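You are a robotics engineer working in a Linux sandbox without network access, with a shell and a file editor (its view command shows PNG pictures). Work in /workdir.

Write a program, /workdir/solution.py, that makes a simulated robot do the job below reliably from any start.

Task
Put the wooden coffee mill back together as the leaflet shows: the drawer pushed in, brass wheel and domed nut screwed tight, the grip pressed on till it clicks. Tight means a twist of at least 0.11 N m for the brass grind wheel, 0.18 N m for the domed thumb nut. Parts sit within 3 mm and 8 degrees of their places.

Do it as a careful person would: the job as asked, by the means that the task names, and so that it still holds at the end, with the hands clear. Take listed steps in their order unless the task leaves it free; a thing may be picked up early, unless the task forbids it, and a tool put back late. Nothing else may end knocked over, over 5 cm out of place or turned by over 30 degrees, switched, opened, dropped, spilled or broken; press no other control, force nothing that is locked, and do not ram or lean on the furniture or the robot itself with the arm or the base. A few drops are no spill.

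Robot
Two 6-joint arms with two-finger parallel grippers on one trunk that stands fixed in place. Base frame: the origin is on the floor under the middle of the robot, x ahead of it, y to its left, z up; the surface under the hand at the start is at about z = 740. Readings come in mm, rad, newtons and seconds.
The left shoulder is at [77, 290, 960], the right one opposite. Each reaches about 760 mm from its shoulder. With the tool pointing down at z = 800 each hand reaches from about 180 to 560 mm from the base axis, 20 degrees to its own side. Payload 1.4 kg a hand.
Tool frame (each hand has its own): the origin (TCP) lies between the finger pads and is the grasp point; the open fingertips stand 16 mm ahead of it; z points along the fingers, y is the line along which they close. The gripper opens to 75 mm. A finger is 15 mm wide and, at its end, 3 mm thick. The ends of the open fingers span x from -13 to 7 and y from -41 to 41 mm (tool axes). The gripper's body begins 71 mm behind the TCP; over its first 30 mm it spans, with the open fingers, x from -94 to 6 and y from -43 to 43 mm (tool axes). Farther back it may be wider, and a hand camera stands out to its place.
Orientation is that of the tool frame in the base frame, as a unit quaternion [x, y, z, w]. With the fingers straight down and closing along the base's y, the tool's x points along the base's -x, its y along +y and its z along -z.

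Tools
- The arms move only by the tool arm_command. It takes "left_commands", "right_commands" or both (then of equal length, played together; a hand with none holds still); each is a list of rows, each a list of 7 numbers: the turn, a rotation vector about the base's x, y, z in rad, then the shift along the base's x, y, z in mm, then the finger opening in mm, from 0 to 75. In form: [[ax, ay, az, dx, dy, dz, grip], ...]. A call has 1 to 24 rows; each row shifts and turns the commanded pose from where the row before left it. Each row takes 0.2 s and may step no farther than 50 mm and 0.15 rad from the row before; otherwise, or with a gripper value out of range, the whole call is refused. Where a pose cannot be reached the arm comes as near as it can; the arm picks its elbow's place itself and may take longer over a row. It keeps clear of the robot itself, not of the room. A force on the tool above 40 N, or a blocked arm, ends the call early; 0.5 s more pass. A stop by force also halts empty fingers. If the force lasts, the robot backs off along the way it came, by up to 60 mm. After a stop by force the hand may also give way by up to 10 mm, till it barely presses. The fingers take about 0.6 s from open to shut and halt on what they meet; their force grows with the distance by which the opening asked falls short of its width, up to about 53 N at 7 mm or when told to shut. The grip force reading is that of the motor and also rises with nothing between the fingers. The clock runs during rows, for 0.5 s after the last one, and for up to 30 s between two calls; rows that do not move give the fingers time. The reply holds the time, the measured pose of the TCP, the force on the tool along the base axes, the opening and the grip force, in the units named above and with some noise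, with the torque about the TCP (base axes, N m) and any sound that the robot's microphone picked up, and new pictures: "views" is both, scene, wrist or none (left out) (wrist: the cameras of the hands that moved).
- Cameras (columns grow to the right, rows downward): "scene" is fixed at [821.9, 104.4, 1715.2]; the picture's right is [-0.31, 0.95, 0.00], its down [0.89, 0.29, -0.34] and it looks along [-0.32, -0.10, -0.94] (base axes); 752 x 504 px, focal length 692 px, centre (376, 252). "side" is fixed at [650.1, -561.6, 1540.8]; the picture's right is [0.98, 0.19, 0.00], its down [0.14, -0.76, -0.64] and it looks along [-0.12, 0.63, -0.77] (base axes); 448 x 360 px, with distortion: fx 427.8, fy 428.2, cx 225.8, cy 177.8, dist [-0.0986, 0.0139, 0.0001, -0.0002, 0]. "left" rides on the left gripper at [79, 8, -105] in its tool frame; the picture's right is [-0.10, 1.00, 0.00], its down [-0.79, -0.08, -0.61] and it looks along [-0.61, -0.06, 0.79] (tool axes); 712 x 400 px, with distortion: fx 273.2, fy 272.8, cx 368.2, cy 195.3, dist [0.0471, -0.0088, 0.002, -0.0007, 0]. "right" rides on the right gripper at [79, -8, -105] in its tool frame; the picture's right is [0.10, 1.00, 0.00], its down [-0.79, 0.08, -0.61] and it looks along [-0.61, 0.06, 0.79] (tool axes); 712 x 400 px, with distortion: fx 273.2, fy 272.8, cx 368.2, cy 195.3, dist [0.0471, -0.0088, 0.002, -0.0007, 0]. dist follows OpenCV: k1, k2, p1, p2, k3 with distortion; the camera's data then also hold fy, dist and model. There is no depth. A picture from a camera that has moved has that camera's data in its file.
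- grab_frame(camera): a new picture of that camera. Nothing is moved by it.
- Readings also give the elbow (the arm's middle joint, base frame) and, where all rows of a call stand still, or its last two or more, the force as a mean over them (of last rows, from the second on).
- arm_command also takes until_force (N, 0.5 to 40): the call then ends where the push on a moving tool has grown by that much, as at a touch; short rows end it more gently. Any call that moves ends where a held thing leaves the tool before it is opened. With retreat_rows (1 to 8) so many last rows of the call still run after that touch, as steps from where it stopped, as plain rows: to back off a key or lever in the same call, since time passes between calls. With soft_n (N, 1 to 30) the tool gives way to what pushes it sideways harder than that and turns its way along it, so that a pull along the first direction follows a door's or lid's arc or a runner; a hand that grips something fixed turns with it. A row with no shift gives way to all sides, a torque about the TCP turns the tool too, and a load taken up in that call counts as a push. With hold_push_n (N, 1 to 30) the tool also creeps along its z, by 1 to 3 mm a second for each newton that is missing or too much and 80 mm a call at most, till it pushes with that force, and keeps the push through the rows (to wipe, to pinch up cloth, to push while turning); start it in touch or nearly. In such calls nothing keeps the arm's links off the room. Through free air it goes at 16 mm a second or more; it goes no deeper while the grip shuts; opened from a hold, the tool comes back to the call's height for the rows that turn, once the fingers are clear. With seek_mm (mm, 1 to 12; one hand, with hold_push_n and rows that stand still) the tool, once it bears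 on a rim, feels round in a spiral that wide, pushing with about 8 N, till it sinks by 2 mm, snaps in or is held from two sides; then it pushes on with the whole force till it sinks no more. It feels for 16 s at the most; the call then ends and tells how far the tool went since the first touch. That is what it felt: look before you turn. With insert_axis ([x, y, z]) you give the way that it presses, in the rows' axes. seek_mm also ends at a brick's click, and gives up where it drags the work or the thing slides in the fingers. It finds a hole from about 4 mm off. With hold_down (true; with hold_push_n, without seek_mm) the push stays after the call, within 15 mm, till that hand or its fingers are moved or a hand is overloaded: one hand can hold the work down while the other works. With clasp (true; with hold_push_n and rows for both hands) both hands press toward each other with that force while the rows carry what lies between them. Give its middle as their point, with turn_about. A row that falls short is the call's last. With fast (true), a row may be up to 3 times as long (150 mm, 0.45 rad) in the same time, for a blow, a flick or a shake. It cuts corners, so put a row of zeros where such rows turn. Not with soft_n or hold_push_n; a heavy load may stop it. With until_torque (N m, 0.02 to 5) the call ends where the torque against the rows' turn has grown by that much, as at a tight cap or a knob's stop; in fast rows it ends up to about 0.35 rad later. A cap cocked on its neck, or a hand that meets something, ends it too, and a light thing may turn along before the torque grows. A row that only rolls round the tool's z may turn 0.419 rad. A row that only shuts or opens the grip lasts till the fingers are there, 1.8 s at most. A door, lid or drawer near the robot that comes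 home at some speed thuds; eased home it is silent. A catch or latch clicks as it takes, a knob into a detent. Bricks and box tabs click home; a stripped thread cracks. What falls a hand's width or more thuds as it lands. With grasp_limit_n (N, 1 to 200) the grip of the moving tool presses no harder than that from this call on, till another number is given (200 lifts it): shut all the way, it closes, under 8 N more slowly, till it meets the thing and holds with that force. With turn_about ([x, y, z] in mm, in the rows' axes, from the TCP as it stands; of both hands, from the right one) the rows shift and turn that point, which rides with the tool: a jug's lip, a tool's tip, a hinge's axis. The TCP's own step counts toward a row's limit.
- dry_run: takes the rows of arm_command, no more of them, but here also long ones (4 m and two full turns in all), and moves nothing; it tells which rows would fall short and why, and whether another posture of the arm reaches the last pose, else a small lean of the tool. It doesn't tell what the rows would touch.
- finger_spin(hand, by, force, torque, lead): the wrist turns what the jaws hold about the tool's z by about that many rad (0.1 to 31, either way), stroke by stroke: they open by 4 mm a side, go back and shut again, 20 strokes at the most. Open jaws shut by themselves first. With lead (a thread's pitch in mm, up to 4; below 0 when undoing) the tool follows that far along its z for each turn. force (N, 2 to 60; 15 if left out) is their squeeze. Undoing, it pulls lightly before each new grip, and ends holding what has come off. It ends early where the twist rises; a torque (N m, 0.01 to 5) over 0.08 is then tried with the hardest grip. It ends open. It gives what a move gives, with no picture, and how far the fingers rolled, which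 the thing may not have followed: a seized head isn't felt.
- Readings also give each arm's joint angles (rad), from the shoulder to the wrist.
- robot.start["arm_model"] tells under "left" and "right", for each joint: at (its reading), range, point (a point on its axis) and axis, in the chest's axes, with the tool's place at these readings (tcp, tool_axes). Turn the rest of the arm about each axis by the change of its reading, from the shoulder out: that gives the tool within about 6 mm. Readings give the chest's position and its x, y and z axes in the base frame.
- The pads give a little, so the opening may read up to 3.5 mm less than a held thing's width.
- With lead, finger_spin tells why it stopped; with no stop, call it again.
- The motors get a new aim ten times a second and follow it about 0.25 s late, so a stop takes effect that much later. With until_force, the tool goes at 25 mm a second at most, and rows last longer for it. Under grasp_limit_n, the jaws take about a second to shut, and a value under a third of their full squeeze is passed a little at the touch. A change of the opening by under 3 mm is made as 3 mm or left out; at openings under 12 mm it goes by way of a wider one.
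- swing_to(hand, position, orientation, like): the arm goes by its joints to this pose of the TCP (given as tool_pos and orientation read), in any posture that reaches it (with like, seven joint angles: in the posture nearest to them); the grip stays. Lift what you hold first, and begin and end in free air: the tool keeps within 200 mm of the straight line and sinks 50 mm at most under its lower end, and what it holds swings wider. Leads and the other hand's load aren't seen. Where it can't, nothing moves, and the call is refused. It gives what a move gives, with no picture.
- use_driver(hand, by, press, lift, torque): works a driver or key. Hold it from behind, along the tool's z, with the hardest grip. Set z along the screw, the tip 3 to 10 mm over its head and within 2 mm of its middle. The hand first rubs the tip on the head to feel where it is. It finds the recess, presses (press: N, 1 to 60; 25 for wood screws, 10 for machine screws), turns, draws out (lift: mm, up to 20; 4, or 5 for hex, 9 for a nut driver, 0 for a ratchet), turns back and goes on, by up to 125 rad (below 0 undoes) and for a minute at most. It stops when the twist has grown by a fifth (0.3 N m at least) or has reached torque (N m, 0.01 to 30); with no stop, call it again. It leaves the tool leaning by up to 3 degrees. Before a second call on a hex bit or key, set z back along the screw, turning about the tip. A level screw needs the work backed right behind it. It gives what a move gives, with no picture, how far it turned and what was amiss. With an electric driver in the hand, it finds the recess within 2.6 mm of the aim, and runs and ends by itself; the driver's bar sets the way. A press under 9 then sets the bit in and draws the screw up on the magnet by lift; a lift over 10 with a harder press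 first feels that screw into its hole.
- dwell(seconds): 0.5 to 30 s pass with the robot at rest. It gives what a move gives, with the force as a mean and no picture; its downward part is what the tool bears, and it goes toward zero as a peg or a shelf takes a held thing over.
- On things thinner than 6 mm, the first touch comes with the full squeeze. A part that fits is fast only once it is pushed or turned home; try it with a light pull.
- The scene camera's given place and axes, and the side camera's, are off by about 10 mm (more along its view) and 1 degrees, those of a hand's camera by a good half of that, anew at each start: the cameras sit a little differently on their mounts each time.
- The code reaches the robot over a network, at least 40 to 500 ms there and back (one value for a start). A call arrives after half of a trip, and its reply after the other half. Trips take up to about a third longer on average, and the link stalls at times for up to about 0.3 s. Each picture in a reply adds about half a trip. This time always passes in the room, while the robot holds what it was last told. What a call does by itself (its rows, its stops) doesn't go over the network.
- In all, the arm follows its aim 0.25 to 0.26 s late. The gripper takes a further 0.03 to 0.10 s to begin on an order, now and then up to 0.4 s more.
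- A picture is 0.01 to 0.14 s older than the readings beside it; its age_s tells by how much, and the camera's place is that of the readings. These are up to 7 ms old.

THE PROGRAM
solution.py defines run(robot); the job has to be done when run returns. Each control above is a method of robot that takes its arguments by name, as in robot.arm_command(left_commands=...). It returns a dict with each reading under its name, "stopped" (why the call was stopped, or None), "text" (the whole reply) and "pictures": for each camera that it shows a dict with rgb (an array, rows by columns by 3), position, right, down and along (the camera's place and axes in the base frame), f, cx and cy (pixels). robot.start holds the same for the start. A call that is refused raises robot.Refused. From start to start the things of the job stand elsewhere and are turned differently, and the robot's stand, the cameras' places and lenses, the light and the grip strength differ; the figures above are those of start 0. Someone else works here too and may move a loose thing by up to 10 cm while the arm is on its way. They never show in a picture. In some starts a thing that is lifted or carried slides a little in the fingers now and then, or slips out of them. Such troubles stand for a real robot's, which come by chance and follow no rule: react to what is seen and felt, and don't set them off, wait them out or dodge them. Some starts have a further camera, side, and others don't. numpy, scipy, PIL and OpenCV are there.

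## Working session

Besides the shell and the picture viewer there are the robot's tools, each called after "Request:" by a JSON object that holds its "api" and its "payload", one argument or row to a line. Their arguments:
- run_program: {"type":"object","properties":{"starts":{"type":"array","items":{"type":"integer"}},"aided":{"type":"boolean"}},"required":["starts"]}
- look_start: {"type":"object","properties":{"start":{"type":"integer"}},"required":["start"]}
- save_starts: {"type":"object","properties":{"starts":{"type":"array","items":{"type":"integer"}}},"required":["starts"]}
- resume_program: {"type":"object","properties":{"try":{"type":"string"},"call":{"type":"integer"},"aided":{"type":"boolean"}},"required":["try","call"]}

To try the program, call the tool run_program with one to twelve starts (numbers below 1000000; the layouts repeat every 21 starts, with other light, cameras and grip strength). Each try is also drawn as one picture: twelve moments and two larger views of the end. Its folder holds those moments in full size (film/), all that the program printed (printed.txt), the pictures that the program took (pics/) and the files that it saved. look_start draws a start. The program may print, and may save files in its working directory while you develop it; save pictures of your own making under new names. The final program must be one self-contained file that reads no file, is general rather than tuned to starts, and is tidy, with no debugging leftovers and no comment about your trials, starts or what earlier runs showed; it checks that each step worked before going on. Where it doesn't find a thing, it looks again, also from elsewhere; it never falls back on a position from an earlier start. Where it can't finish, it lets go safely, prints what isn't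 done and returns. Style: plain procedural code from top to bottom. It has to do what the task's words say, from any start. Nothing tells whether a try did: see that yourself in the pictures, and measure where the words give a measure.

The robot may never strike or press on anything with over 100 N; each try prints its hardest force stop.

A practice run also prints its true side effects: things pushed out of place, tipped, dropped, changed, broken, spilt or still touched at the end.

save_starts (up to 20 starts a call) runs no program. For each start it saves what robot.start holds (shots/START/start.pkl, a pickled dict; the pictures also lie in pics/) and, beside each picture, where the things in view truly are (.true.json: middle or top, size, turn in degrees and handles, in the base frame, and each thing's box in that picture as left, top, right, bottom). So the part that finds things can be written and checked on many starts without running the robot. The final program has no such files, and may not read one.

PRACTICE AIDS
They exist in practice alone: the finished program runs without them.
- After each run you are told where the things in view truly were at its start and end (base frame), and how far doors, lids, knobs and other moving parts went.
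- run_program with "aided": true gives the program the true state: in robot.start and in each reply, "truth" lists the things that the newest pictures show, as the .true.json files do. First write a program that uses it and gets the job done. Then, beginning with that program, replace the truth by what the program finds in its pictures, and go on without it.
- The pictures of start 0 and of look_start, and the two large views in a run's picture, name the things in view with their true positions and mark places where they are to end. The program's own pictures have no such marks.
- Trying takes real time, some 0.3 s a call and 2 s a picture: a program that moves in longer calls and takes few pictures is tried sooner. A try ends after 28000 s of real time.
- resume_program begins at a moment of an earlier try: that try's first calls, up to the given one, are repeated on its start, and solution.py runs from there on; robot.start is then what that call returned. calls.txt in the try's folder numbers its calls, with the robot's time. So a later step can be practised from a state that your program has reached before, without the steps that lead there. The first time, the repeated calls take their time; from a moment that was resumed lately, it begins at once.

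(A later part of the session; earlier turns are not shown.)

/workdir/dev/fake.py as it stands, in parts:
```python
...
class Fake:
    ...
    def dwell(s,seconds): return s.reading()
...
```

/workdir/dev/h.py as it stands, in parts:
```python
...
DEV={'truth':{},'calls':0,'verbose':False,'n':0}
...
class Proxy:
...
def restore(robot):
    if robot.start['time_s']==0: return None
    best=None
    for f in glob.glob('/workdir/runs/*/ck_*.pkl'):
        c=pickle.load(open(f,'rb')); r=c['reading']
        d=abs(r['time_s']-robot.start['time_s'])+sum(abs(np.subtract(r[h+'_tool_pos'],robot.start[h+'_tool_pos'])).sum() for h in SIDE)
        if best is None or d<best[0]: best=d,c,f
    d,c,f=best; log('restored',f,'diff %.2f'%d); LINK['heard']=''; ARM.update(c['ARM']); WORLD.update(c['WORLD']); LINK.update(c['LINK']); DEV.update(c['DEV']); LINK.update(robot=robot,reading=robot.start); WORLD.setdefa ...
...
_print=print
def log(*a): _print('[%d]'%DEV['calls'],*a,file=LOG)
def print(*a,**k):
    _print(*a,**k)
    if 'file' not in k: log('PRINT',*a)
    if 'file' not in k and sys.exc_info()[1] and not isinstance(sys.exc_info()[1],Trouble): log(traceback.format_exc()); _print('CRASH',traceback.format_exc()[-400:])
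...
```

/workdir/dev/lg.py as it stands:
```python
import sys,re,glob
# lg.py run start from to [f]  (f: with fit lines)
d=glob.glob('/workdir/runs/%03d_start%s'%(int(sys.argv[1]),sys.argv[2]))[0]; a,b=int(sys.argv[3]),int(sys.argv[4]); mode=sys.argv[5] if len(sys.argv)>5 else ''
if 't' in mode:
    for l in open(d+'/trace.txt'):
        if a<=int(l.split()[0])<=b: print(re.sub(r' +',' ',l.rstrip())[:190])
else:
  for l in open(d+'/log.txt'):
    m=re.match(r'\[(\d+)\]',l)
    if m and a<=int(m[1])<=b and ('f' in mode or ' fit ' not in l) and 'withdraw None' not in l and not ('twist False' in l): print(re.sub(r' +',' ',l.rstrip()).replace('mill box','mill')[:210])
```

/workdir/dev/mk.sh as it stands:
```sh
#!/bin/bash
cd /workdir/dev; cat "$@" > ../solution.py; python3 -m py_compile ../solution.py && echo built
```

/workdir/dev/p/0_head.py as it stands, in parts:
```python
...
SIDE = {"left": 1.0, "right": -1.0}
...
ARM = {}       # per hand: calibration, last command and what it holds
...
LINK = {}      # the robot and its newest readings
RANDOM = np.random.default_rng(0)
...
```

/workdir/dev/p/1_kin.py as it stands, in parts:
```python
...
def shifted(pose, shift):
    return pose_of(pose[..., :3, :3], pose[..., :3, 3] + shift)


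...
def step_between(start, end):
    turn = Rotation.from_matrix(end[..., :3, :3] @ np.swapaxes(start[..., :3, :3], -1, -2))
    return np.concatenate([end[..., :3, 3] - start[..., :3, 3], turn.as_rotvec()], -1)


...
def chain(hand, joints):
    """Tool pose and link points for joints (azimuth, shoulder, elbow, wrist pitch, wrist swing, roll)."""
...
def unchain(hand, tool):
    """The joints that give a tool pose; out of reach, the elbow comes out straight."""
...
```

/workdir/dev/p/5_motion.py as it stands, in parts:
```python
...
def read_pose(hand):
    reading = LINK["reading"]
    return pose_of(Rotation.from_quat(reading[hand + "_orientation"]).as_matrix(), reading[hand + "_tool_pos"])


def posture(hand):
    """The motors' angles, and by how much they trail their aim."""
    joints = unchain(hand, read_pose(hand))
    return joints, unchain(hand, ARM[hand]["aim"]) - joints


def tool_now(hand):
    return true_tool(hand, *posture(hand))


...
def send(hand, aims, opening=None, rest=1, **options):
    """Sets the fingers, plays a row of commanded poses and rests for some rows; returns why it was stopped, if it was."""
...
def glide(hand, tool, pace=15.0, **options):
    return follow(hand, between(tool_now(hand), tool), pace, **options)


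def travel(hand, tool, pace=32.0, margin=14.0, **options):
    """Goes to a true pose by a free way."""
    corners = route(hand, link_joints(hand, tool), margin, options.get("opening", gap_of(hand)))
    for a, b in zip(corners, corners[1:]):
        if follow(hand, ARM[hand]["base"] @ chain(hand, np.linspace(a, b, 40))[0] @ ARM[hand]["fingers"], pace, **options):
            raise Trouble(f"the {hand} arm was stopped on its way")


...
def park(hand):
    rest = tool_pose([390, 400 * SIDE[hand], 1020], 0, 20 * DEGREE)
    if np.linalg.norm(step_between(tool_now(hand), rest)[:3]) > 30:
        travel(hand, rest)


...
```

```bash
cd /workdir/dev; cat > x.py <<'E'
import re,glob,numpy as np
for d in sorted(glob.glob('../runs/05[478]_*')):
    out={'l':[],'r':[]}
    for l in open(d+'/trace.txt'):
        m=re.match(r'(\d+) (\w+) (\w+) (\w) (\d+) t ([\d.]+) \[(.*?)\].*lag \[(.*?)\]',l)
        p=np.array(m[7].split(),float); lag=np.array(m[8].split(),float)
        if abs(p[0]-390)<12 and abs(abs(p[1])-400)<12 and abs(p[2]-1020)<12: out[m[4]].append((int(m[1]),lag))
    for h in 'lr': print(d[8:],h,' '.join('%d:%.0f,%.0f,%.0f'%(c,*l) for c,l in out[h][::2]))
E
python3 x.py; sed -n 170,206p ../runs/058_start46/calls.txt | cut -c1-150
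```

```text
054_start23 l 3:-1,0,2 92:-1,-2,-3 208:-0,-1,-0 282:-1,-0,1 416:-0,-3,-4 569:-1,0,-0
054_start23 r 4:2,0,2 130:3,1,-1 209:2,-0,-2 283:2,0,-2 381:2,1,1 453:0,1,2 598:2,2,0
054_start25 l 3:-1,-0,0 157:0,-1,-1 245:1,-2,-1 328:0,-1,-1 437:2,-0,-1 498:0,-0,-2 597:2,-1,-1
054_start25 r 4:-2,-0,-0 92:0,1,-2 143:0,1,-2 171:1,1,-2 246:-0,1,-1 331:5,-3,4 363:4,-3,4 499:3,-3,5 590:3,1,-2 626:1,1,-1
054_start28 l 3:-0,-2,0 92:-0,-1,-3 186:0,-3,-2 263:-1,-1,1 304:-0,-1,-3 328:-0,0,-1 427:1,-2,-2 518:2,-2,-2 682:2,-4,-4
054_start28 r 4:-2,0,-2 131:2,1,-1 222:-1,0,-4 300:2,0,0 356:1,1,-2 428:-1,1,-0 486:-1,-1,-0 542:0,1,-0 664:-1,3,-2
054_start32 l 3:-1,-0,0 170:-0,-1,-0 254:0,-2,-1 324:1,-0,-1 453:1,-0,-2 610:1,-0,-1
054_start32 r 4:-2,1,0 95:-0,1,-2 171:-1,0,-3 255:0,1,-2 317:0,2,-2 424:0,1,0 480:1,1,-1 593:-1,1,1
054_start33 l 3:-1,-1,-1 93:1,-2,-2 209:1,0,0 289:-1,-2,2 304:0,-1,-2 353:2,-1,-1 511:1,-1,-1 679:5,-2,-1
054_start33 r 4:-3,0,-1 131:2,1,-2 210:-1,-1,-4 290:1,1,-1 346:0,2,0 453:0,3,-1 539:1,2,0 660:-1,2,0
054_start35 l 3:-1,-1,1 94:2,-1,-4 185:-0,-0,-1 258:-2,1,0 337:0,-1,-2 479:0,-2,-2 596:-2,-0,-1
054_start35 r 4:-1,-1,-1 130:2,1,-2 224:-0,-0,-1 306:1,2,-1 403:2,2,-0 480:1,1,-0 584:2,0,-0
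054_start36 l 3:-1,-0,0 187:0,-0,0 259:2,-0,1 339:2,0,-2 475:3,1,-4 632:3,-0,-3
054_start36 r 4:-2,-0,1 92:0,1,-3 147:0,0,-1 226:0,2,-3 310:-0,2,1 405:2,-1,-0 476:2,1,1 586:-0,1,1
054_start37 l 3:-1,-2,0 157:-0,-2,1 231:1,-0,1 299:0,-0,-2 436:2,-1,-3 587:0,-2,-2
054_start37 r 4:-2,1,-1 115:1,0,-2 196:1,1,-1 267:-2,-0,-2 367:0,2,-2 437:0,1,0 542:4,0,-1
054_start38 l 3:-1,-1,3 168:-1,-1,-0 242:-0,-1,-1 370:2,-2,-1 400:1,0,-1 462:0,-0,-1 631:1,1,-2
054_start38 r 4:-3,0,0 93:-0,-1,-3 169:1,0,-2 244:-0,1,-2 308:1,1,-0 434:2,2,1 486:1,1,-1
054_start40 l 3:-2,1,1 95:3,-0,-2 242:-0,-2,-0 340:1,-1,-1 470:2,1,0 531:1,-1,-1
054_start40 r 4:-1,1,-1 112:0,-0,-1 165:0,-0,-3 243:-1,0,-0 341:1,0,-2 471:0,2,0 523:-1,1,-2 638:-0,2,-1
057_start26 l 3:-1,0,2 94:-1,-2,-2 210:0,-1,0 293:0,-2,1 424:-1,0,-2 571:0,-0,-0
057_start26 r 4:-1,1,1 131:1,1,0 211:-0,-0,-1 294:2,-0,-0 425:0,0,1 478:1,0,0
057_start29 l 3:-1,0,1 110:1,-0,-4 200:-1,-0,-1 276:-0,-2,-0 429:2,0,0 443:0,-1,-1 487:2,0,1 550:0,-0,-1
057_start29 r 4:-0,1,-1 96:2,1,-1 201:2,-0,-2 277:-0,0,-3 350:0,1,-1 488:-0,2,-0 543:1,1,-2 666:-0,2,-1
057_start39 l 3:1,-1,1 211:0,-2,-1 283:1,-1,-2 428:2,2,-0 442:0,-0,0 486:0,2,-2 527:2,-2,-2 551:1,-2,-1 578:3,2,-0 739:2,0,2
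057_start39 r 4:-0,-1,-1 97:-0,-1,-2 167:1,3,-2 250:-0,1,-3 323:2,1,1 451:1,1,-0 516:3,1,1 600:2,1,-2
057_start42 l 3:-0,-1,-0 96:-0,-1,-2 226:1,-2,-1 298:2,0,-1 438:0,-2,0 495:-0,-2,0
057_start42 r 4:-2,0,2 135:1,1,-2 189:1,0,-0 262:1,-1,-2 326:1,1,-2 439:1,2,1 585:2,1,-0
057_start43 l 3:-0,0,0 92:1,-2,-2 182:0,-2,-0 257:-0,-1,-1 334:1,-2,-0 469:3,-2,1 652:3,-0,-1
057_start43 r 4:-2,1,-1 129:1,0,-0 223:1,1,0 303:2,-1,-1 404:2,0,1 470:1,2,-2 602:2,2,1
057_start45 l 3:-1,-0,-0 90:-1,-1,-0 187:-0,-1,-0 267:-3,-0,-2 353:-1,-1,0 491:1,-0,-0 647:3,-0,-1
057_start45 r 4:-0,2,1 99:1,3,-3 120:3,0,-1 228:2,-0,-2 307:-1,-1,0 379:2,0,-0 525:-1,1,0 672:-1,0,0
057_start47 l 3:-1,-1,1 96:2,-1,-3 214:-0,-1,1 286:-0,-0,1 430:1,0,-2 588:1,1,0
057_start47 r 4:-1,2,-1 137:2,3,-1 215:1,1,-0 287:1,0,-1 431:2,2,1 482:1,2,-2
057_start48 l 3:0,-2,2 96:0,-1,-2 189:0,-1,1 271:-0,-3,2 339:1,-2,-1 479:-0,-1,0 632:-0,3,1
057_start48 r 4:-1,2,-0 133:2,0,-2 231:0,0,-3 309:1,1,-1 415:2,1,0 480:1,4,-0 587:0,0,1
057_start50 l 3:-1,-0,0 110:1,-1,-1 200:2,-1,-1 274:1,-0,-2 342:1,-1,-1 480:1,1,-2 644:1,-0,-1
057_start50 r 4:-1,0,0 97:1,0,-2 201:3,1,-0 276:2,1,-1 303:1,1,-1 343:-1,1,-1 481:0,1,-2 543:2,1,-2
058_start44 l 3:-0,-1,1 96:1,-1,-2 199:-1,-0,-1 294:-1,-0,-0 363:-0,1,-1 462:1,-2,-2 505:-1,-0,-0 566:1,0,-0
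058_start44 r 4:-1,1,1 101:-0,0,-1 125:-1,1,0 200:1,2,-1 295:3,-1,-0 356:0,2,-1 471:-0,3,-2 535:1,4,-1 639:2,-0,-1
058_start46 l 3:-2,-1,-0 203:0,-4,-0 276:1,-6,0 356:1,-4,0 517:0,-8,-4 646:-0,-6,-1 779:0,-5,-1
058_start46 r 4:-2,-0,2 94:-0,2,-4 158:0,-0,-4 212:1,-0,-3 236:1,1,-2 321:0,2,-3 383:2,1,1 508:-1,2,1 637:-0,2,-1 770:0,3,0
170 339.2 s arm_command
171 341.1 s arm_command
172 343.1 s arm_command
173 345.5 s arm_command
174 348.6 s arm_command
175 351.4 s arm_command
176 355.0 s arm_command
177 357.0 s arm_command
178 361.3 s arm_command
179 361.4 s grab_frame
180 361.5 s grab_frame
181 363.5 s arm_command
182 364.5 s arm_command
183 365.5 s arm_command
184 367.4 s arm_command
185 369.2 s arm_command
186 371.2 s arm_command
187 373.1 s arm_command
188 375.1 s arm_command
189 377.1 s arm_command
190 379.0 s arm_command
191 381.0 s arm_command
192 383.0 s arm_command
193 384.9 s arm_command
194 386.7 s arm_command
195 388.7 s arm_command
196 388.8 s grab_frame
197 389.9 s arm_command
198 392.9 s arm_command
199 393.0 s grab_frame
200 393.1 s grab_frame
201 393.5 s grab_frame
202 394.6 s dwell
203 397.9 s arm_command
204 402.1 s arm_command
205 402.2 s grab_frame
206 408.1 s arm_command
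```

```bash
cd /workdir/dev; grep -h EXTRA ../runs/058_start46/log.txt | cut -c1-200 | head; cat > e30.py <<'E'
def run(robot):
    robot=Proxy(robot); done=restore(robot); DEV['aided']=False
    def show(h):
        r=LINK['reading']; j,l=posture(h); _print(h,'lag',step_between(ARM[h]['aim'],read_pose(h))[:3],'jlag',np.degrees(l),'j',np.degrees(j),'F',r[h+'_force'])
    show('left'); show('right')
    real=LINK['robot'].r.arm_command
    class P2(Proxy):
        def arm_command(s,**kw):
            _print(np.array(list(kw.values())[0])*[100,100,100,1,1,1,1]); r=real(**kw); _print(r['text']); _print(list(r)); return r
    LINK['robot']=P2(robot.r)
    park('left'); show('left')
    LINK['reading']=robot.dwell(seconds=1); show('left')
E
./mk.sh p/*.py h.py e30.py
```

```text
built
```

Request:
{"api": "resume_program", "payload": {
  "try": "058_start46",
  "call": 202
}}

```text
start 46: the program ran to its end; ended at 400 s after 2 calls; force stops 0; side effects: none; picture: runs/059_start46/film.png
truly, at the start (base frame, mm): table mill box middle [464.0, 9.0, 835.0], turned 95.0 degrees; cone burr middle [641.0, 3.0, 753.0], turned 61.0 degrees; ring burr middle [456.0, -99.0, 750.0], turned 87.0 degrees; white sleeve middle [534.0, -237.0, 751.0], turned 67.0 degrees; green hopper middle [452.0, -217.0, 764.0], turned 91.0 degrees; red lock ring middle [482.0, 209.0, 744.0], turned 79.0 degrees; black crank middle [538.0, 175.0, 751.0], turned 91.0 degrees; grounds tray middle [707.0, -144.0, 759.0], turned 22.0 degrees; brass grind wheel middle [452.0, 121.0, 746.0], turned 123.0 degrees; domed thumb nut middle [607.0, 90.0, 751.0], turned 126.0 degrees; wooden crank grip middle [724.0, 163.0, 759.0], turned 91.0 degrees; leaflet middle [261.0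, -620.0, 873.0], turned 90.0 degrees; leaflet middle [267.0, -3.0, 873.0], turned 90.0 degrees; blue clock rim middle [490.0, -415.0, 749.0], turned 90.0 degrees; tide clock case middle [515.0, -620.0, 760.0], turned 90.0 degrees; clock cell middle [644.0, -485.0, 755.0], turned 90.0 degrees
truly, at the end (base frame, mm): table mill box middle [463.0, 5.0, 835.0], turned 95.0 degrees; cone burr middle [463.0, 5.0, 838.0], turned 32.0 degrees; ring burr middle [456.0, -99.0, 750.0], turned 87.0 degrees; white sleeve middle [534.0, -237.0, 751.0], turned 67.0 degrees; green hopper middle [452.0, -217.0, 764.0], turned 91.0 degrees; red lock ring middle [482.0, 209.0, 744.0], turned 79.0 degrees; black crank middle [538.0, 175.0, 751.0], turned 91.0 degrees; grounds tray middle [483.0, 6.0, 773.0], turned 95.0 degrees; brass grind wheel middle [452.0, 121.0, 746.0], turned 123.0 degrees; domed thumb nut middle [607.0, 90.0, 751.0], turned 126.0 degrees; wooden crank grip middle [724.0, 163.0, 759.0], turned 91.0 degrees; leaflet middle [267.0, -1.0, 873.0], turned 90.0 degrees; deck board middle [380.0, 730.0, 747.0], turned 180.0 degrees
left lag [ 0.9  1.4 -2.1] jlag [-0.3 -0.3 -0.1  0.1  0.  -0. ] j [-26.    3.3 114.4  29.2 -15.4  22.9] F [-0.3, 0.1, 0.0]
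right lag [-0.7 -0.6 -3.4] jlag [ 0.  -0.2 -0.2 -0.1  0.  -0.1] j [ 36.5  14.8 111.3  -4.5   2.6  -3.1] F [-0.4, -0.1, -0.3]
[[  0.8   0.8   2.7   4.    8.4   1.7  75. ]
 [  1.5   1.6   5.5   7.3  17.1   3.4  75. ]
 [  2.1   2.5   8.2   9.1  26.4   5.3  75. ]
 [  2.    2.6   8.2   6.6  27.    5.6  75. ]
 [  1.9   2.7   8.2   4.3  27.4   5.8  75. ]
 [  1.7   2.8   8.2   1.7  27.7   6.2  75. ]
 [  1.6   3.    8.2  -0.7  27.6   6.3  75. ]
 [  1.4   3.1   8.2  -3.3  27.4   6.7  75. ]
 [  1.2   3.2   8.2  -5.7  26.9   6.9  75. ]
 [  1.    3.2   8.2  -8.2  26.3   7.2  75. ]
 [  0.9   3.4   8.2 -10.5  25.2   7.4  75. ]
 [  0.4   2.3   5.5  -8.3  16.3   5.1  75. ]
 [  0.2   1.1   2.8  -4.5   7.9   2.6  75. ]
 [  0.    0.    0.    0.    0.    0.   75. ]]
time_s: 398.0
left_tool_pos: [377.4, 396.8, 1012.1]
left_orientation: [0.018, 0.991, 0.001, 0.133]
left_force: [0.4, 0.4, -0.3]
left_torque: [-0.01, 0.0, 0.0]
left_finger_gap: 75.0
left_grasp_force: 0.0
left_joint angles: [-0.293, 0.159, 0.0, 1.513, 1.215, 1.492, -0.321]
left_elbow: [119.1, 318.0, 1221.0]
right_tool_pos: [461.0, 2.7, 956.7]
right_orientation: [-0.306, 0.817, 0.159, 0.462]
right_force: [0.7, -0.3, -0.1]
right_torque: [-0.01, 0.01, 0.0]
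right_finger_gap: 28.8
right_grasp_force: 0.0
right_joint angles: [0.635, 0.258, 0.0, 1.943, -0.079, 1.525, -0.056]
right_elbow: [129.8, -248.0, 1215.0]
left joints allow a turn about the tool's z of: [1.745, -2.443]
chest position: [0.1, -0.0, 960.0]
chest axes: [[1.0, 0.0, 0.0], [0.0, 1.0, 0.0], [0.0, 0.0, 1.0]]
['stopped', 'text', 'time_s', 'left_tool_pos', 'left_orientation', 'left_force', 'left_torque', 'left_finger_gap', 'left_grasp_force', 'left_joint angles', 'left_elbow', 'right_tool_pos', 'right_orientation', 'right_force', 'right_torque', 'right_finger_gap', 'right_grasp_force', 'right_joint angles', 'right_elbow', "left joints allow a turn about the tool's z of", 'chest position', 'chest axes', 'pictures']
left lag [ 0.3 -3.5 -0.8] jlag [ 0.5  0.1 -0.3  0.2 -0.   0.5] j [16.8  9.1 86.7 69.6 -4.5 18.3] F [0.4, 0.4, -0.3]
left lag [ 0.3 -3.5 -0.7] jlag [ 0.5  0.1 -0.3  0.1 -0.   0.5] j [16.8  9.1 86.7 69.6 -4.5 18.3] F [-0.8, -0.2, 0.4]
```

```bash
cd /workdir/dev; cat > e30.py <<'E'
def run(robot):
    robot=Proxy(robot); done=restore(robot); DEV['aided']=False
    def show(h):
        r=LINK['reading']; j,l=posture(h); _print(h,'lag',step_between(ARM[h]['aim'],read_pose(h))[:3],'jlag',np.degrees(l),'j',np.degrees(j),'F',r[h+'_force'])
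    def wig(h):
        a=ARM[h]['aim']; L=[]
        for d in (1,-1):
            q=unchain(h,a)
            send(h,[chain(h,q+d*np.radians(1.0))[0]],rest=2); send(h,[a],rest=2); L.append(np.degrees(posture(h)[1]))
        _print(h,'bias',np.round((L[0]+L[1])/2,2).tolist(),'fric',np.round((L[1]-L[0])/2,2).tolist())
    show('left'); wig('left'); wig('right')
    park('left'); show('left'); wig('left'); wig('right')
E
./mk.sh p/*.py h.py e30.py
```

```text
built
```

Request:
{"api": "resume_program", "payload": {
  "try": "058_start46",
  "call": 202
}}

```text
start 46: the program ran to its end; ended at 417 s after 17 calls; force stops 0; side effects: none; picture: runs/060_start46/film.png
truly, at the start (base frame, mm): table mill box middle [464.0, 9.0, 835.0], turned 95.0 degrees; cone burr middle [641.0, 3.0, 753.0], turned 61.0 degrees; ring burr middle [456.0, -99.0, 750.0], turned 87.0 degrees; white sleeve middle [534.0, -237.0, 751.0], turned 67.0 degrees; green hopper middle [452.0, -217.0, 764.0], turned 91.0 degrees; red lock ring middle [482.0, 209.0, 744.0], turned 79.0 degrees; black crank middle [538.0, 175.0, 751.0], turned 91.0 degrees; grounds tray middle [707.0, -144.0, 759.0], turned 22.0 degrees; brass grind wheel middle [452.0, 121.0, 746.0], turned 123.0 degrees; domed thumb nut middle [607.0, 90.0, 751.0], turned 126.0 degrees; wooden crank grip middle [724.0, 163.0, 759.0], turned 91.0 degrees; leaflet middle [261.0, -620.0, 873.0], turned 90.0 degrees; leaflet middle [267.0, -3.0, 873.0], turned 90.0 degrees; blue clock rim middle [490.0, -415.0, 749.0], turned 90.0 degrees; tide clock case middle [515.0, -620.0, 760.0], turned 90.0 degrees; clock cell middle [644.0, -485.0, 755.0], turned 90.0 degrees
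truly, at the end (base frame, mm): table mill box middle [463.0, 5.0, 835.0], turned 95.0 degrees; cone burr middle [463.0, 5.0, 838.0], turned 32.0 degrees; ring burr middle [456.0, -99.0, 750.0], turned 87.0 degrees; white sleeve middle [534.0, -237.0, 751.0], turned 67.0 degrees; green hopper middle [452.0, -217.0, 764.0], turned 91.0 degrees; red lock ring middle [482.0, 209.0, 744.0], turned 79.0 degrees; black crank middle [538.0, 175.0, 751.0], turned 91.0 degrees; grounds tray middle [483.0, 6.0, 773.0], turned 95.0 degrees; brass grind wheel middle [452.0, 121.0, 746.0], turned 123.0 degrees; domed thumb nut middle [607.0, 90.0, 751.0], turned 126.0 degrees; wooden crank grip middle [724.0, 163.0, 759.0], turned 91.0 degrees; leaflet middle [267.0, -1.0, 873.0], turned 90.0 degrees; deck board middle [380.0, 730.0, 747.0], turned 180.0 degrees
left lag [ 0.9  1.4 -2.1] jlag [-0.3 -0.3 -0.1  0.1  0.  -0. ] j [-26.    3.3 114.4  29.2 -15.4  22.9] F [-0.3, 0.1, 0.0]
left bias [-0.02, -0.19, 0.07, 0.17, 0.05, 0.01] fric [0.22, 0.21, 0.28, 0.04, 0.06, 0.02]
right bias [-0.02, -0.23, 0.42, -0.21, 0.06, -0.05] fric [0.01, 0.38, -0.22, 0.32, 0.35, -0.01]
left lag [-1.1 -1.   0.4] jlag [-0.   0.2 -0.1 -0.2  0.2  0.2] j [17.4  9.  86.5 70.  -4.8 18.6] F [-0.8, -0.3, -0.8]
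left bias [-0.06, -0.63, 0.61, -0.35, 0.08, -0.09] fric [-0.05, 0.39, 0.04, 0.05, 0.22, 0.05]
right bias [-0.13, -0.02, -0.48, 0.61, 0.09, -0.19] fric [0.22, 0.43, -0.19, 0.55, -0.05, 0.14]
```

```bash
cd /workdir/dev; cat > e30.py <<'E'
def run(robot):
    robot=Proxy(robot); done=restore(robot); DEV['aided']=False
    def show(h):
        r=LINK['reading']; j,l=posture(h); _print(h,'lag',step_between(ARM[h]['aim'],read_pose(h))[:3],'jlag',np.degrees(l),'j',np.degrees(j),'F',r[h+'_force'])
    def wig(h):
        a=ARM[h]['aim']; L=[]
        for d in (1,-1):
            q=unchain(h,a)
            send(h,[chain(h,q+d*np.radians([1.5,0,0,0,0,0]))[0]],rest=2); send(h,[a],rest=2); L.append(np.degrees(posture(h)[1]))
        _print(h,'bias',np.round((L[0]+L[1])/2,2).tolist(),'fric',np.round((L[1]-L[0])/2,2).tolist())
    here=tool_now('left')
    for k in range(4):
        park('left'); show('left'); wig('left')
        travel('left',here); show('left'); wig('left')
    r=robot.dry_run(left_commands=[[0,0,0,0,0,0,75]]); _print(r['text'])
E
./mk.sh p/*.py h.py e30.py
```

```text
built
```

Request:
{"api": "resume_program", "payload": {
  "try": "058_start46",
  "call": 202
}}

```text
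start 46: the program ran to its end; ended at 459 s after 41 calls; force stops 0; side effects: none; picture: runs/061_start46/film.png
truly, at the start (base frame, mm): table mill box middle [464.0, 9.0, 835.0], turned 95.0 degrees; cone burr middle [641.0, 3.0, 753.0], turned 61.0 degrees; ring burr middle [456.0, -99.0, 750.0], turned 87.0 degrees; white sleeve middle [534.0, -237.0, 751.0], turned 67.0 degrees; green hopper middle [452.0, -217.0, 764.0], turned 91.0 degrees; red lock ring middle [482.0, 209.0, 744.0], turned 79.0 degrees; black crank middle [538.0, 175.0, 751.0], turned 91.0 degrees; grounds tray middle [707.0, -144.0, 759.0], turned 22.0 degrees; brass grind wheel middle [452.0, 121.0, 746.0], turned 123.0 degrees; domed thumb nut middle [607.0, 90.0, 751.0], turned 126.0 degrees; wooden crank grip middle [724.0, 163.0, 759.0], turned 91.0 degrees; leaflet middle [261.0, -620.0, 873.0], turned 90.0 degrees; leaflet middle [267.0, -3.0, 873.0], turned 90.0 degrees; blue clock rim middle [490.0, -415.0, 749.0], turned 90.0 degrees; tide clock case middle [515.0, -620.0, 760.0], turned 90.0 degrees; clock cell middle [644.0, -485.0, 755.0], turned 90.0 degrees
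truly, at the end (base frame, mm): table mill box middle [463.0, 5.0, 835.0], turned 95.0 degrees; cone burr middle [463.0, 5.0, 838.0], turned 32.0 degrees; ring burr middle [456.0, -99.0, 750.0], turned 87.0 degrees; white sleeve middle [534.0, -237.0, 751.0], turned 67.0 degrees; green hopper middle [452.0, -217.0, 764.0], turned 91.0 degrees; red lock ring middle [482.0, 209.0, 744.0], turned 79.0 degrees; black crank middle [538.0, 175.0, 751.0], turned 91.0 degrees; grounds tray middle [483.0, 6.0, 773.0], turned 95.0 degrees; brass grind wheel middle [452.0, 121.0, 746.0], turned 123.0 degrees; domed thumb nut middle [607.0, 90.0, 751.0], turned 126.0 degrees; wooden crank grip middle [724.0, 163.0, 759.0], turned 91.0 degrees; leaflet middle [267.0, -1.0, 873.0], turned 90.0 degrees
left lag [-0.3 -3.1 -0.4] jlag [ 0.4  0.3 -0.5  0.2  0.   0.6] j [17.   8.9 86.8 69.6 -4.6 18.2] F [0.3, 0.4, -0.4]
left bias [0.18, 0.08, -0.16, 0.21, -0.01, 0.22] fric [0.08, -0.04, 0.07, -0.09, -0.02, -0.04]
left lag [ 1.9  1.  -1.1] jlag [-0.3 -0.5  0.4 -0.1  0.1 -0.2] j [-25.8   3.5 114.4  29.1 -15.7  23.3] F [-0.6, 0.1, -0.7]
left bias [-0.03, -0.4, 0.29, -0.29, -0.11, -0.07] fric [0.04, 0.02, 0.02, -0.1, 0.05, -0.01]
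left lag [0.3 0.  0.4] jlag [-0.1 -0.3  0.5 -0.4  0.3 -0.1] j [17.5  9.5 85.9 70.2 -4.9 18.9] F [-0.7, -0.6, -0.2]
left bias [-0.23, -0.28, 0.2, -0.39, 0.21, -0.19] fric [0.17, 0.11, -0.19, -0.01, -0.1, -0.08]
left lag [ 0.9  1.6 -2.5] jlag [-0.2 -0.2 -0.3  0.4 -0.1  0. ] j [-25.8   3.2 115.1  28.5 -15.5  23.1] F [0.0, -1.4, 0.7]
left bias [-0.05, -0.23, -0.26, 0.25, 0.21, 0.1] fric [0.28, 0.05, -0.11, 0.18, -0.02, 0.04]
left lag [-0.2 -0.8 -1.6] jlag [ 0.1  0.2 -0.6  0.4  0.1 -0. ] j [17.3  9.  86.9 69.3 -4.7 18.8] F [0.5, -0.2, -0.7]
left bias [-0.09, -0.03, -0.04, 0.06, 0.12, 0.07] fric [0.09, -0.0, -0.03, -0.02, -0.03, -0.03]
left lag [ 2.   0.3 -0.8] jlag [-0.2 -0.5  0.3  0.  -0.   0. ] j [-25.9   3.5 114.4  28.9 -15.6  23.1] F [0.5, -0.2, -0.3]
left bias [-0.07, -0.11, 0.32, -0.29, 0.13, 0.01] fric [0.06, -0.05, 0.28, -0.1, 0.06, -0.06]
left lag [ 0.3 -1.3 -1.3] jlag [ 0.1  0.1 -0.4  0.3  0.3 -0.2] j [17.3  9.1 86.7 69.5 -4.8 19. ] F [-0.9, -0.5, 0.0]
left bias [-0.18, 0.02, -0.09, 0.08, 0.22, -0.05] fric [0.1, 0.0, 0.09, -0.11, 0.05, -0.06]
left lag [ 2.2  0.1 -0.9] jlag [-0.1 -0.6  0.5 -0.1 -0.1  0.2] j [-25.9   3.6 114.2  29.1 -15.5  22.9] F [0.1, -0.6, 1.4]
left bias [-0.22, -0.34, 0.3, -0.27, 0.11, -0.21] fric [0.11, 0.0, -0.03, -0.0, 0.02, 0.03]
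every row is in reach
```

```bash
cd /workdir/dev; cat > x.py <<'E'
import re,glob,numpy as np
X,Y=[],[]
for d in sorted(glob.glob('../runs/05[2-8]_*')):
    try: log=open(d+'/log.txt').read(); tr=open(d+'/trace.txt').read().splitlines()
    except: continue
    stops={int(m[1]) for m in re.finditer(r'\[(\d+)\] STOP',log)}
    tw=[int(m[1]) for m in re.finditer(r'\[(\d+)\]\s+twist True',log)]
    rows=[]
    for l in tr:
        m=re.match(r'(\d+) (\w+) (\w+) (\w) (\d+) t ([\d.]+) \[(.*?)\].*lag \[(.*?)\].*gap ([\d.]+) ([\d.]+)',l)
        rows.append((int(m[1]),m[2],m[3],m[4],np.array(m[8].split(),float),float(m[10])))
    for t in tw: stops.add(max(r[0] for r in rows if r[0]<=t and r[1]=='twist'))
    last={'l':np.zeros(3),'r':np.zeros(3)}; des={'l':np.zeros(3),'r':np.zeros(3)}
    for c,f1,f2,h,lag,g in rows:
        o='l' if h=='r' else 'r'
        if c in stops: des[o]=last[o].copy(); des[h]=np.zeros(3); last[h]=np.zeros(3); continue
        last[h]=lag
        if f2=='travel' and g<2 and des[h].any(): X.append(des[h]); Y.append(lag)
X,Y=np.array(X),np.array(Y); print(len(X))
for k in range(3): print(k,np.polyfit(X[:,k],Y[:,k],1),np.corrcoef(X[:,k],Y[:,k])[0,1],X[:,k].std())
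E
python3 x.py
```

```text
396
0 [ 0.78506645 -1.05831076] 0.09717964207244685 0.9520783078481906
1 [0.67075916 3.76331548] 0.05151166855985048 1.693584793751757
2 [0.40032322 3.13076054] 0.03359895801599977 1.2100439639763663
```

```bash
cd /workdir/dev; cat >> x.py <<'E'
ok=abs(Y).max(1)<9; X,Y=X[ok],Y[ok]; print(len(X))
for k in range(3): print(k,np.polyfit(X[:,k],Y[:,k],1),np.corrcoef(X[:,k],Y[:,k])[0,1],X[:,k].std())
E
python3 x.py; grep -n "STOP" ../runs/054_start25/log.txt | cut -c1-160;  grep -n "STOP" ../runs/054_start33/log.txt | cut -c1-160; python3 lg.py 54 25 300 335 t | cut -c1-150
```

```text
396
0 [ 0.78506645 -1.05831076] 0.09717964207244685 0.9520783078481906
1 [0.67075916 3.76331548] 0.05151166855985048 1.693584793751757
2 [0.40032322 3.13076054] 0.03359895801599977 1.2100439639763663
384
0 [0.76695217 0.20058953] 0.5751941932141106 0.9533879063065007
1 [ 0.8203532  -0.01394723] 0.7510968337462821 1.7102224533211317
2 [0.71655081 0.91410977] 0.3897083780607268 1.219723169155608
383:[589] PRINT    [589] STOP stopped in row 14 (right hand): the held thing left the tool; the commanded pose is now the measured one
384:[589] STOP stopped in row 14 (right hand): the held thing left the tool; the commanded pose is now the measured one
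302 settle g r 5 t 685.3 [473.7 -4.7 991.7] hd 75 p 37 lag [-1.5 -2.7 -8.5] 1.6 F [ 1. 0.5 -1.3] gap 19.5 56.2
303 follow glide r 5 t 687.0 [474.2 -4.2 986.5] hd 74 p 37 lag [-1.4 -2.2 -7.9] 1.6 F [ 0.5 0.9 -1.3] gap 19.5 56.3
304 follow glide r 6 t 688.7 [473.9 -4.1 980.3] hd 74 p 37 lag [-1.7 -2.1 -7. ] 1.6 F [ 0.7 -0.7 -1.4] gap 19.5 55.7
305 follow glide r 7 t 690.8 [474.1 -4.2 969.2] hd 75 p 37 lag [-1.8 -2.3 -7.3] 1.5 F [ 0.7 0. -1.4] gap 19.5 56.0
306 follow glide r 6 t 692.5 [473.5 -4.7 959.9] hd 75 p 37 lag [-2.2 -2.9 -6.6] 1.5 F [-0.5 -0.2 -0.9] gap 19.5 56.1
307 follow glide r 7 t 694.5 [473.2 -4.1 948.2] hd 75 p 37 lag [-2.5 -2.6 -6.6] 1.2 F [ 0.2 0.8 -0.2] gap 19.5 56.1
308 follow glide r 7 t 696.5 [473.7 -4. 941.6] hd 75 p 37 lag [-2.2 -2.2 -2.4] 1.0 F [-0.7 0.5 -1.7] gap 19.5 56.1
309 follow glide r 7 t 698.6 [473.9 -3.9 931.8] hd 75 p 37 lag [-2. -2.2 -1.8] 0.9 F [ 0.1 -0.3 -0.9] gap 19.5 56.2
310 follow glide r 6 t 700.4 [472.9 -4.1 921.4] hd 75 p 37 lag [-2.9 -2.5 -2.2] 1.0 F [ 0.1 0.4 -0.1] gap 19.5 56.2
311 follow glide r 6 t 702.2 [473.8 -4.5 911.4] hd 74 p 37 lag [-2.2 -2.6 -2.2] 1.1 F [ 1.1 0.3 -0.2] gap 19.5 56.2
312 follow glide r 7 t 704.2 [473.5 -4.6 900.3] hd 74 p 37 lag [-2.4 -3. -3.2] 1.1 F [ 0.3 0.5 -0.5] gap 19.5 55.8
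313 follow glide r 7 t 706.2 [473.7 -4.5 894.1] hd 74 p 37 lag [-2.3 -3. 0.4] 1.2 F [ 0.3 -0.6 -1.1] gap 19.5 55.8
314 follow glide r 5 t 707.8 [473.7 -4.5 894.1] hd 74 p 37 lag [-2.3 -3. 5.3] 1.2 F [-0.8 0.1 -1.3] gap 19.5 55.7
315 follow feel_in r 19 t 712.2 [475.4 -6.7 891. ] hd 75 p 37 lag [-2.9 -4.4 -1.2] 1.5 F [-1.6 0.1 -0.9] gap 19.5 56.6
316 follow feel_in r 24 t 717.6 [475.7 -6.8 890.7] hd 75 p 38 lag [-2.7 -4.2 1.4] 1.1 F [ 0.2 -0.2 -1.1] gap 19.5 56.0
317 follow feel_in r 15 t 721.2 [476.3 -7.6 889.4] hd 76 p 38 lag [-2.3 -4.8 0.4] 1.7 F [-1.2 1.9 -2.9] gap 19.5 55.5
318 follow feel_in r 14 t 724.6 [476.2 -6.8 889. ] hd 75 p 37 lag [-2.2 -4.2 0.1] 1.6 F [-0.2 0.7 -2.2] gap 19.5 56.0
320 let_go rise_from r 2 t 726.0 [478.4 -5.6 892. ] hd 75 p 38 lag [ 0. -3. 3.1] 1.1 F [-1.5 -0.1 1.7] gap 31.6 0.0
321 follow glide r 9 t 728.4 [482.4 -10.9 965.2] hd 75 p 37 lag [ 2.6 -4. 3.1] 0.4 F [-0.3 0. -0.5] gap 31.6 0.1
325 follow glide r 11 t 732.4 [479.2 -11.6 899.6] hd 75 p 37 lag [ 3.8 -4.2 8. ] 0.4 F [-0.7 -0.4 -0.7] gap 31.6 0.1
326 follow glide r 6 t 734.2 [479.7 -12.1 894.9] hd 75 p 37 lag [ 3.7 -4.3 7.9] 0.5 F [ 0.5 0. -0.1] gap 31.6 0.0
327 shut_on g r 3 t 735.6 [474.7 -11.3 897.2] hd 75 p 37 lag [-1.3 -3.6 10. ] 1.3 F [-2. -0.6 2.6] gap 9.0 55.9
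328 follow travel l 16 t 739.5 [ 388.5 398.2 1018.6] hd 0 p 20 lag [ 0.3 -0.7 -1.1] 0.3 F [ 0. -0.1 -0.6] gap 74.9 0.1
329 let_go withdraw r 2 t 740.6 [477.6 -10.9 897.5] hd 75 p 37 lag [ 1.6 -3.2 10.3] 0.3 F [-0.4 0.3 -0.2] gap 32.0 0.0
330 follow glide r 8 t 742.9 [481.9 -15.8 937.1] hd 75 p 37 lag [ 2.9 -3.8 1.2] 0.8 F [ 0.7 -0.1 -0.9] gap 32.0 0.1
331 follow travel r 17 t 746.9 [ 392.2 -404.5 1024. ] hd -0 p 19 lag [ 5. -3. 4.4] 0.5 F [-0.7 0. -0.7] gap 32.0 0.2
333 follow travel l 17 t 751.6 [411. 72.7 943.8] hd -51 p 48 lag [ 0.5 1.7 -0.9] 0.2 F [ 1. -1.2 0. ] gap 74.9 0.2
334 follow travel r 17 t 756.5 [418.4 -85.2 908.6] hd 60 p 43 lag [ 5.7 -4.4 8.3] 0.4 F [-0.2 -0.1 0.2] gap 74.9 0.1
```

```bash
cd /workdir/dev; python3 lg.py 54 25 270 302 t | cut -c1-150; python3 lg.py 54 25 270 335 | cut -c1-220; cat > x.py <<'E'
import re,glob,numpy as np
# where does the free-air lag of an empty hand stay large?
for d in sorted(glob.glob('../runs/05[2-8]_*')):
    try: log=open(d+'/log.txt').read(); tr=open(d+'/trace.txt').read().splitlines()
    except: continue
    stops={int(m[1]) for m in re.finditer(r'\[(\d+)\] STOP',log)}
    tw=[int(m[1]) for m in re.finditer(r'\[(\d+)\]\s+twist True',log)]
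    rows=[]
    for l in tr:
        m=re.match(r'(\d+) (\w+) (\w+) (\w) (\d+) t ([\d.]+) \[(.*?)\].*lag \[(.*?)\].*gap ([\d.]+) ([\d.]+)',l)
        rows.append((int(m[1]),m[2],m[3],m[4],np.array(m[8].split(),float),float(m[10])))
    for t in tw: stops.add(max(r[0] for r in rows if r[0]<=t and r[1]=='twist'))
    last={'l':np.zeros(3),'r':np.zeros(3)}; des={'l':np.zeros(3),'r':np.zeros(3)}; res={'l':[],'r':[]}
    for c,f1,f2,h,lag,g in rows:
        o='l' if h=='r' else 'r'
        if c in stops: des[o]=last[o].copy(); des[h]=np.zeros(3); last[h]=np.zeros(3); continue
        last[h]=lag
        if f2=='travel' and g<2 and abs(lag).max()<12: res[h].append((c,lag-des[h]))
    for h in 'lr':
        v=np.array([r[1] for r in res[h]])
        if len(v)<8: continue
        m=np.array([np.median(v[k:k+5],0) for k in range(len(v)-4)]); k=np.linalg.norm(m,axis=1).argmax()
        if np.linalg.norm(m[k])>3.2: print(d,h,res[h][k][0],m[k])
E
python3 x.py
```

```text
270 follow glide r 6 t 616.0 [470. -3.2 897. ] hd 39 p 42 lag [0.5 1.9 6.5] 0.6 F [0. 0.3 0.5] gap 14.4 56.3
271 follow glide r 6 t 617.8 [470.2 -3.4 894.3] hd 39 p 42 lag [ 0.5 2. 13.8] 1.0 F [-1.7 -0.6 3.9] gap 14.4 56.9
272 follow feel_in r 17 t 621.9 [470.2 -3.3 893.4] hd 39 p 42 lag [-0.8 1.1 7.6] 0.6 F [-1. -0.4 1. ] gap 14.4 55.8
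273 follow feel_in r 21 t 626.6 [470.6 -3.4 890.7] hd 39 p 42 lag [-0.3 0.9 5.8] 0.4 F [-1.6 0.5 1.5] gap 14.4 55.6
274 follow feel_in r 13 t 629.9 [471.6 -4.8 885.5] hd 40 p 42 lag [0.2 0.3 3.3] 0.7 F [0.1 1.1 0.3] gap 14.4 55.7
275 follow feel_in r 13 t 633.1 [470.7 -3.5 881.1] hd 39 p 42 lag [-0.2 0.9 -0.9] 0.2 F [0.2 0.9 0.1] gap 14.4 55.9
276 follow glide r 7 t 635.1 [470.5 -3.4 877.9] hd 39 p 42 lag [1.1 1.7 7.3] 0.6 F [-0.3 0.7 0.4] gap 14.4 56.2
277 follow glide r 5 t 636.7 [470.1 -3. 873.6] hd 39 p 42 lag [0.9 2. 8. ] 0.7 F [-0.2 0.1 0.3] gap 14.4 56.1
278 follow feel_in r 17 t 640.7 [470.2 -3.1 872.6] hd 39 p 42 lag [-0.6 1.3 7.6] 0.8 F [-2. -1.6 3.9] gap 14.4 55.8
280 let_go rise_from r 2 t 642.0 [470.5 -3.3 869.3] hd 39 p 42 lag [-0.4 1.1 4.3] 0.6 F [-1. 0.3 -0.4] gap 26.5 0.0
281 follow glide r 11 t 644.8 [470.6 -3.5 953.8] hd 39 p 42 lag [-0.4 -0.5 -4.4] 0.6 F [ 0.6 -0.2 -0.5] gap 26.5 0.0
286 follow travel l 14 t 650.2 [ 390.2 399.5 1020.2] hd -0 p 20 lag [ 0. -1.6 0.2] 0.3 F [-0.8 -0.3 -0.3] gap 74.9 0.0
287 follow travel r 3 t 651.5 [468.3 5.2 963.2] hd 40 p 44 lag [ 0.2 -0.3 -1.9] 0.8 F [0.3 0. 0.4] gap 26.5 0.1
288 follow travel r 18 t 655.7 [ 390.6 -400. 1020.6] hd 0 p 20 lag [ 0.7 -0.1 -1.8] 0.6 F [ 0.2 0.6 -0.2] gap 26.5 0.1
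290 follow travel r 18 t 660.8 [ 459.9 -228.1 834.7] hd 76 p 37 lag [-0.1 -1.7 1.2] 0.4 F [-0.5 -0.4 -0.1] gap 33.5 0.0
292 follow glide r 8 t 663.4 [ 461.3 -227. 800.5] hd 75 p 37 lag [1. 0.2 2.6] 0.5 F [ 0. 0.1 -0.4] gap 33.5 0.0
293 follow glide r 5 t 665.0 [ 462.5 -227.9 796.8] hd 75 p 37 lag [-0.7 -0.2 1.2] 0.3 F [-0.5 0.3 0.5] gap 33.5 0.0
294 shut_on g r 3 t 666.4 [ 463. -227.7 797. ] hd 75 p 37 lag [-0.2 -0. 1.4] 0.3 F [-0.7 0.3 0.6] gap 19.5 56.0
295 follow glide r 8 t 668.6 [ 463.1 -228.2 837.2] hd 75 p 37 lag [-3.6 -2. -6. ] 1.0 F [ 0. -0.1 -1.3] gap 19.5 55.8
296 follow travel r 10 t 671.5 [ 508.8 -162.7 929.2] hd 77 p 39 jaw -8 lag [-3.7 -1.8 -7.7] 1.5 F [ 0.7 -0.4 -0.8] gap 19.5 56.7
297 follow travel r 18 t 675.7 [ 475.5 -4.3 1016.3] hd 78 p 37 lag [-1.2 -2.7 -3.7] 0.9 F [-0.6 -0.7 -1.6] gap 19.5 56.0
298 follow glide r 6 t 677.5 [474.1 -3.5 999.9] hd 79 p 37 lag [-2.5 -2. -6.7] 1.6 F [-2.7 -1.3 -2.3] gap 19.5 55.8
299 follow travel l 18 t 682.1 [ 347.1 17.6 1019.4] hd -11 p 34 lag [-0.4 0.2 1.1] 0.5 F [0.1 1.2 0.6] gap 74.9 0.1
302 settle g r 5 t 685.3 [473.7 -4.7 991.7] hd 75 p 37 lag [-1.5 -2.7 -8.5] 1.6 F [ 1. 0.5 -1.3] gap 19.5 56.2
[272] feel 2.5 [ 1.3 0.2 133.7] yaw -40.1 lean 0.4
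[273] feel 4 [ 1. -0.3 131. ] yaw -40.0 lean 0.2
[275] feel 5.5 [ 0.9 -0.3 121.3] yaw -39.8 lean 0.1
[278] feel 2.5 [ 1.5 -0. 112.9] yaw -40.0 lean 0.6
[279] lower True [ 1.5 -0. 112.9] yaw -40.0 lean 0.6 TRUE sleeve [ 0. 0. 111.] yaw 25.0 tilt 4 | mill [462. 7.] 94.0 0
[284] seated sleeve -0.2 [ 0.4 0.6 110.8] yaw -40.0 lean 1.5 TRUE sleeve [ 0. 0. 111.] yaw 28.0 tilt 0 | mill [462. 7.] 94.0 0
[285] CK sleeve call 285 t 646.8 cpu 163
[289] take hopper right hd 76 p 37 [ 463.2 -221.3 740. ] lean 0 cpu 164
[293] shut at [28.3 0.3 49.1]
[295] took hopper gap 19.5
[295] ease 120
[301] likeliest hopper [ 1.5 -1. -0. ]
[301] likeliest spindle [-0.2 -0.1 0.3]
[301] hold [ -0.2 -0.3 204.1] yaw 4.1 lean 0.2 tip [-0.2 -0.1]
[315] feel 2.5 [-2.6 -0.9 94.6] yaw 0.5 lean 0.4
[316] feel 4 [-2.1 -1.5 94.4] yaw 0.3 lean 0.7
[318] feel 5.5 [-2.5 -1.6 92.6] yaw 0.2 lean 0.7
[319] lower True [-2.5 -1.6 92.6] yaw 0.2 lean 0.7 TRUE hopper [-1.1 -0.9 91. ] yaw 3.0 tilt 1 | mill [462. 7.] 94.0 0
[324] seated hopper 0.7 [-0.3 -0.8 91.7] yaw 3.0 lean 0.4 TRUE hopper [-0.1 -1. 91. ] yaw 3.0 tilt 0 | mill [462. 7.] 94.0 0
[326] shut at [28.7 5.6 59.5]
[327] PRINT Trying again, as the fingers have missed the hopper.
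../runs/053_start22 l 460 [ 0.5 -0.2  3.3]
../runs/053_start24 l 483 [0.5 0.4 3.2]
../runs/053_start27 l 467 [ 0.2 -0.3  3.5]
../runs/053_start29 l 508 [-0.6  1.4  3.8]
../runs/053_start29 r 385 [-4.2  3.5 -1. ]
../runs/053_start30 l 645 [0.9 1.  4.3]
../runs/053_start31 l 443 [-0.7  1.1  3.4]
../runs/054_start25 r 331 [ 4.9 -3.4  4.6]
../runs/054_start35 l 595 [-1.4  1.6  3.5]
../runs/054_start37 r 160 [1.  0.  3.2]
../runs/057_start39 r 468 [ 0.7 -1.6  3.5]
../runs/057_start45 l 16 [-1.4 -0.5 -4. ]
../runs/057_start47 l 402 [1.2 1.1 2.9]
../runs/057_start48 l 417 [-0.5  1.7  3.6]
../runs/057_start50 l 451 [0.7 0.9 3.2]
```

```bash
cd /workdir/dev; cat > e30.py <<'E'
def run(robot):
    robot=Proxy(robot); done=restore(robot); DEV['aided']=False
    def show(h,tag=''):
        r=LINK['reading']; j,l=posture(h); _print(tag,h,r['time_s'],'lag',step_between(ARM[h]['aim'],read_pose(h))[:3],'jlag',np.degrees(l),'F',r[h+'_force'])
    def probe(h):
        a=tool_now(h); L=[]
        for k in range(8):
            glide(h,shifted(a,RANDOM.normal(0,15,3)),rest=2); L.append(step_between(ARM[h]['aim'],read_pose(h)))
        _print(h,'mean lag',np.mean(L,0)[:3],np.degrees(np.mean(L,0)[3:]),'sd',np.std(L,0)[:3])
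    show('left'); park('left'); park('right'); show('left'); probe('left'); probe('right')
    for h in SIDE:
        a=ARM[h]['aim']
        LINK['reading']=r=robot.swing_to(hand=h,position=a[:3,3].tolist(),orientation=Rotation.from_matrix(a[:3,:3]).as_quat().tolist(),like=r0 if (r0:=LINK['reading'][h+'_joint angles']) else None)
        if h=='left': _print(r['text'])
        show(h,'swung'); probe('left'); probe('right')
E
./mk.sh p/*.py h.py e30.py; grep -n "CK" ../runs/058_start46/log.txt | tail -1
```

```text
built
298:[453] CK brass_wheel call 453 t 1017.1 cpu 92
```

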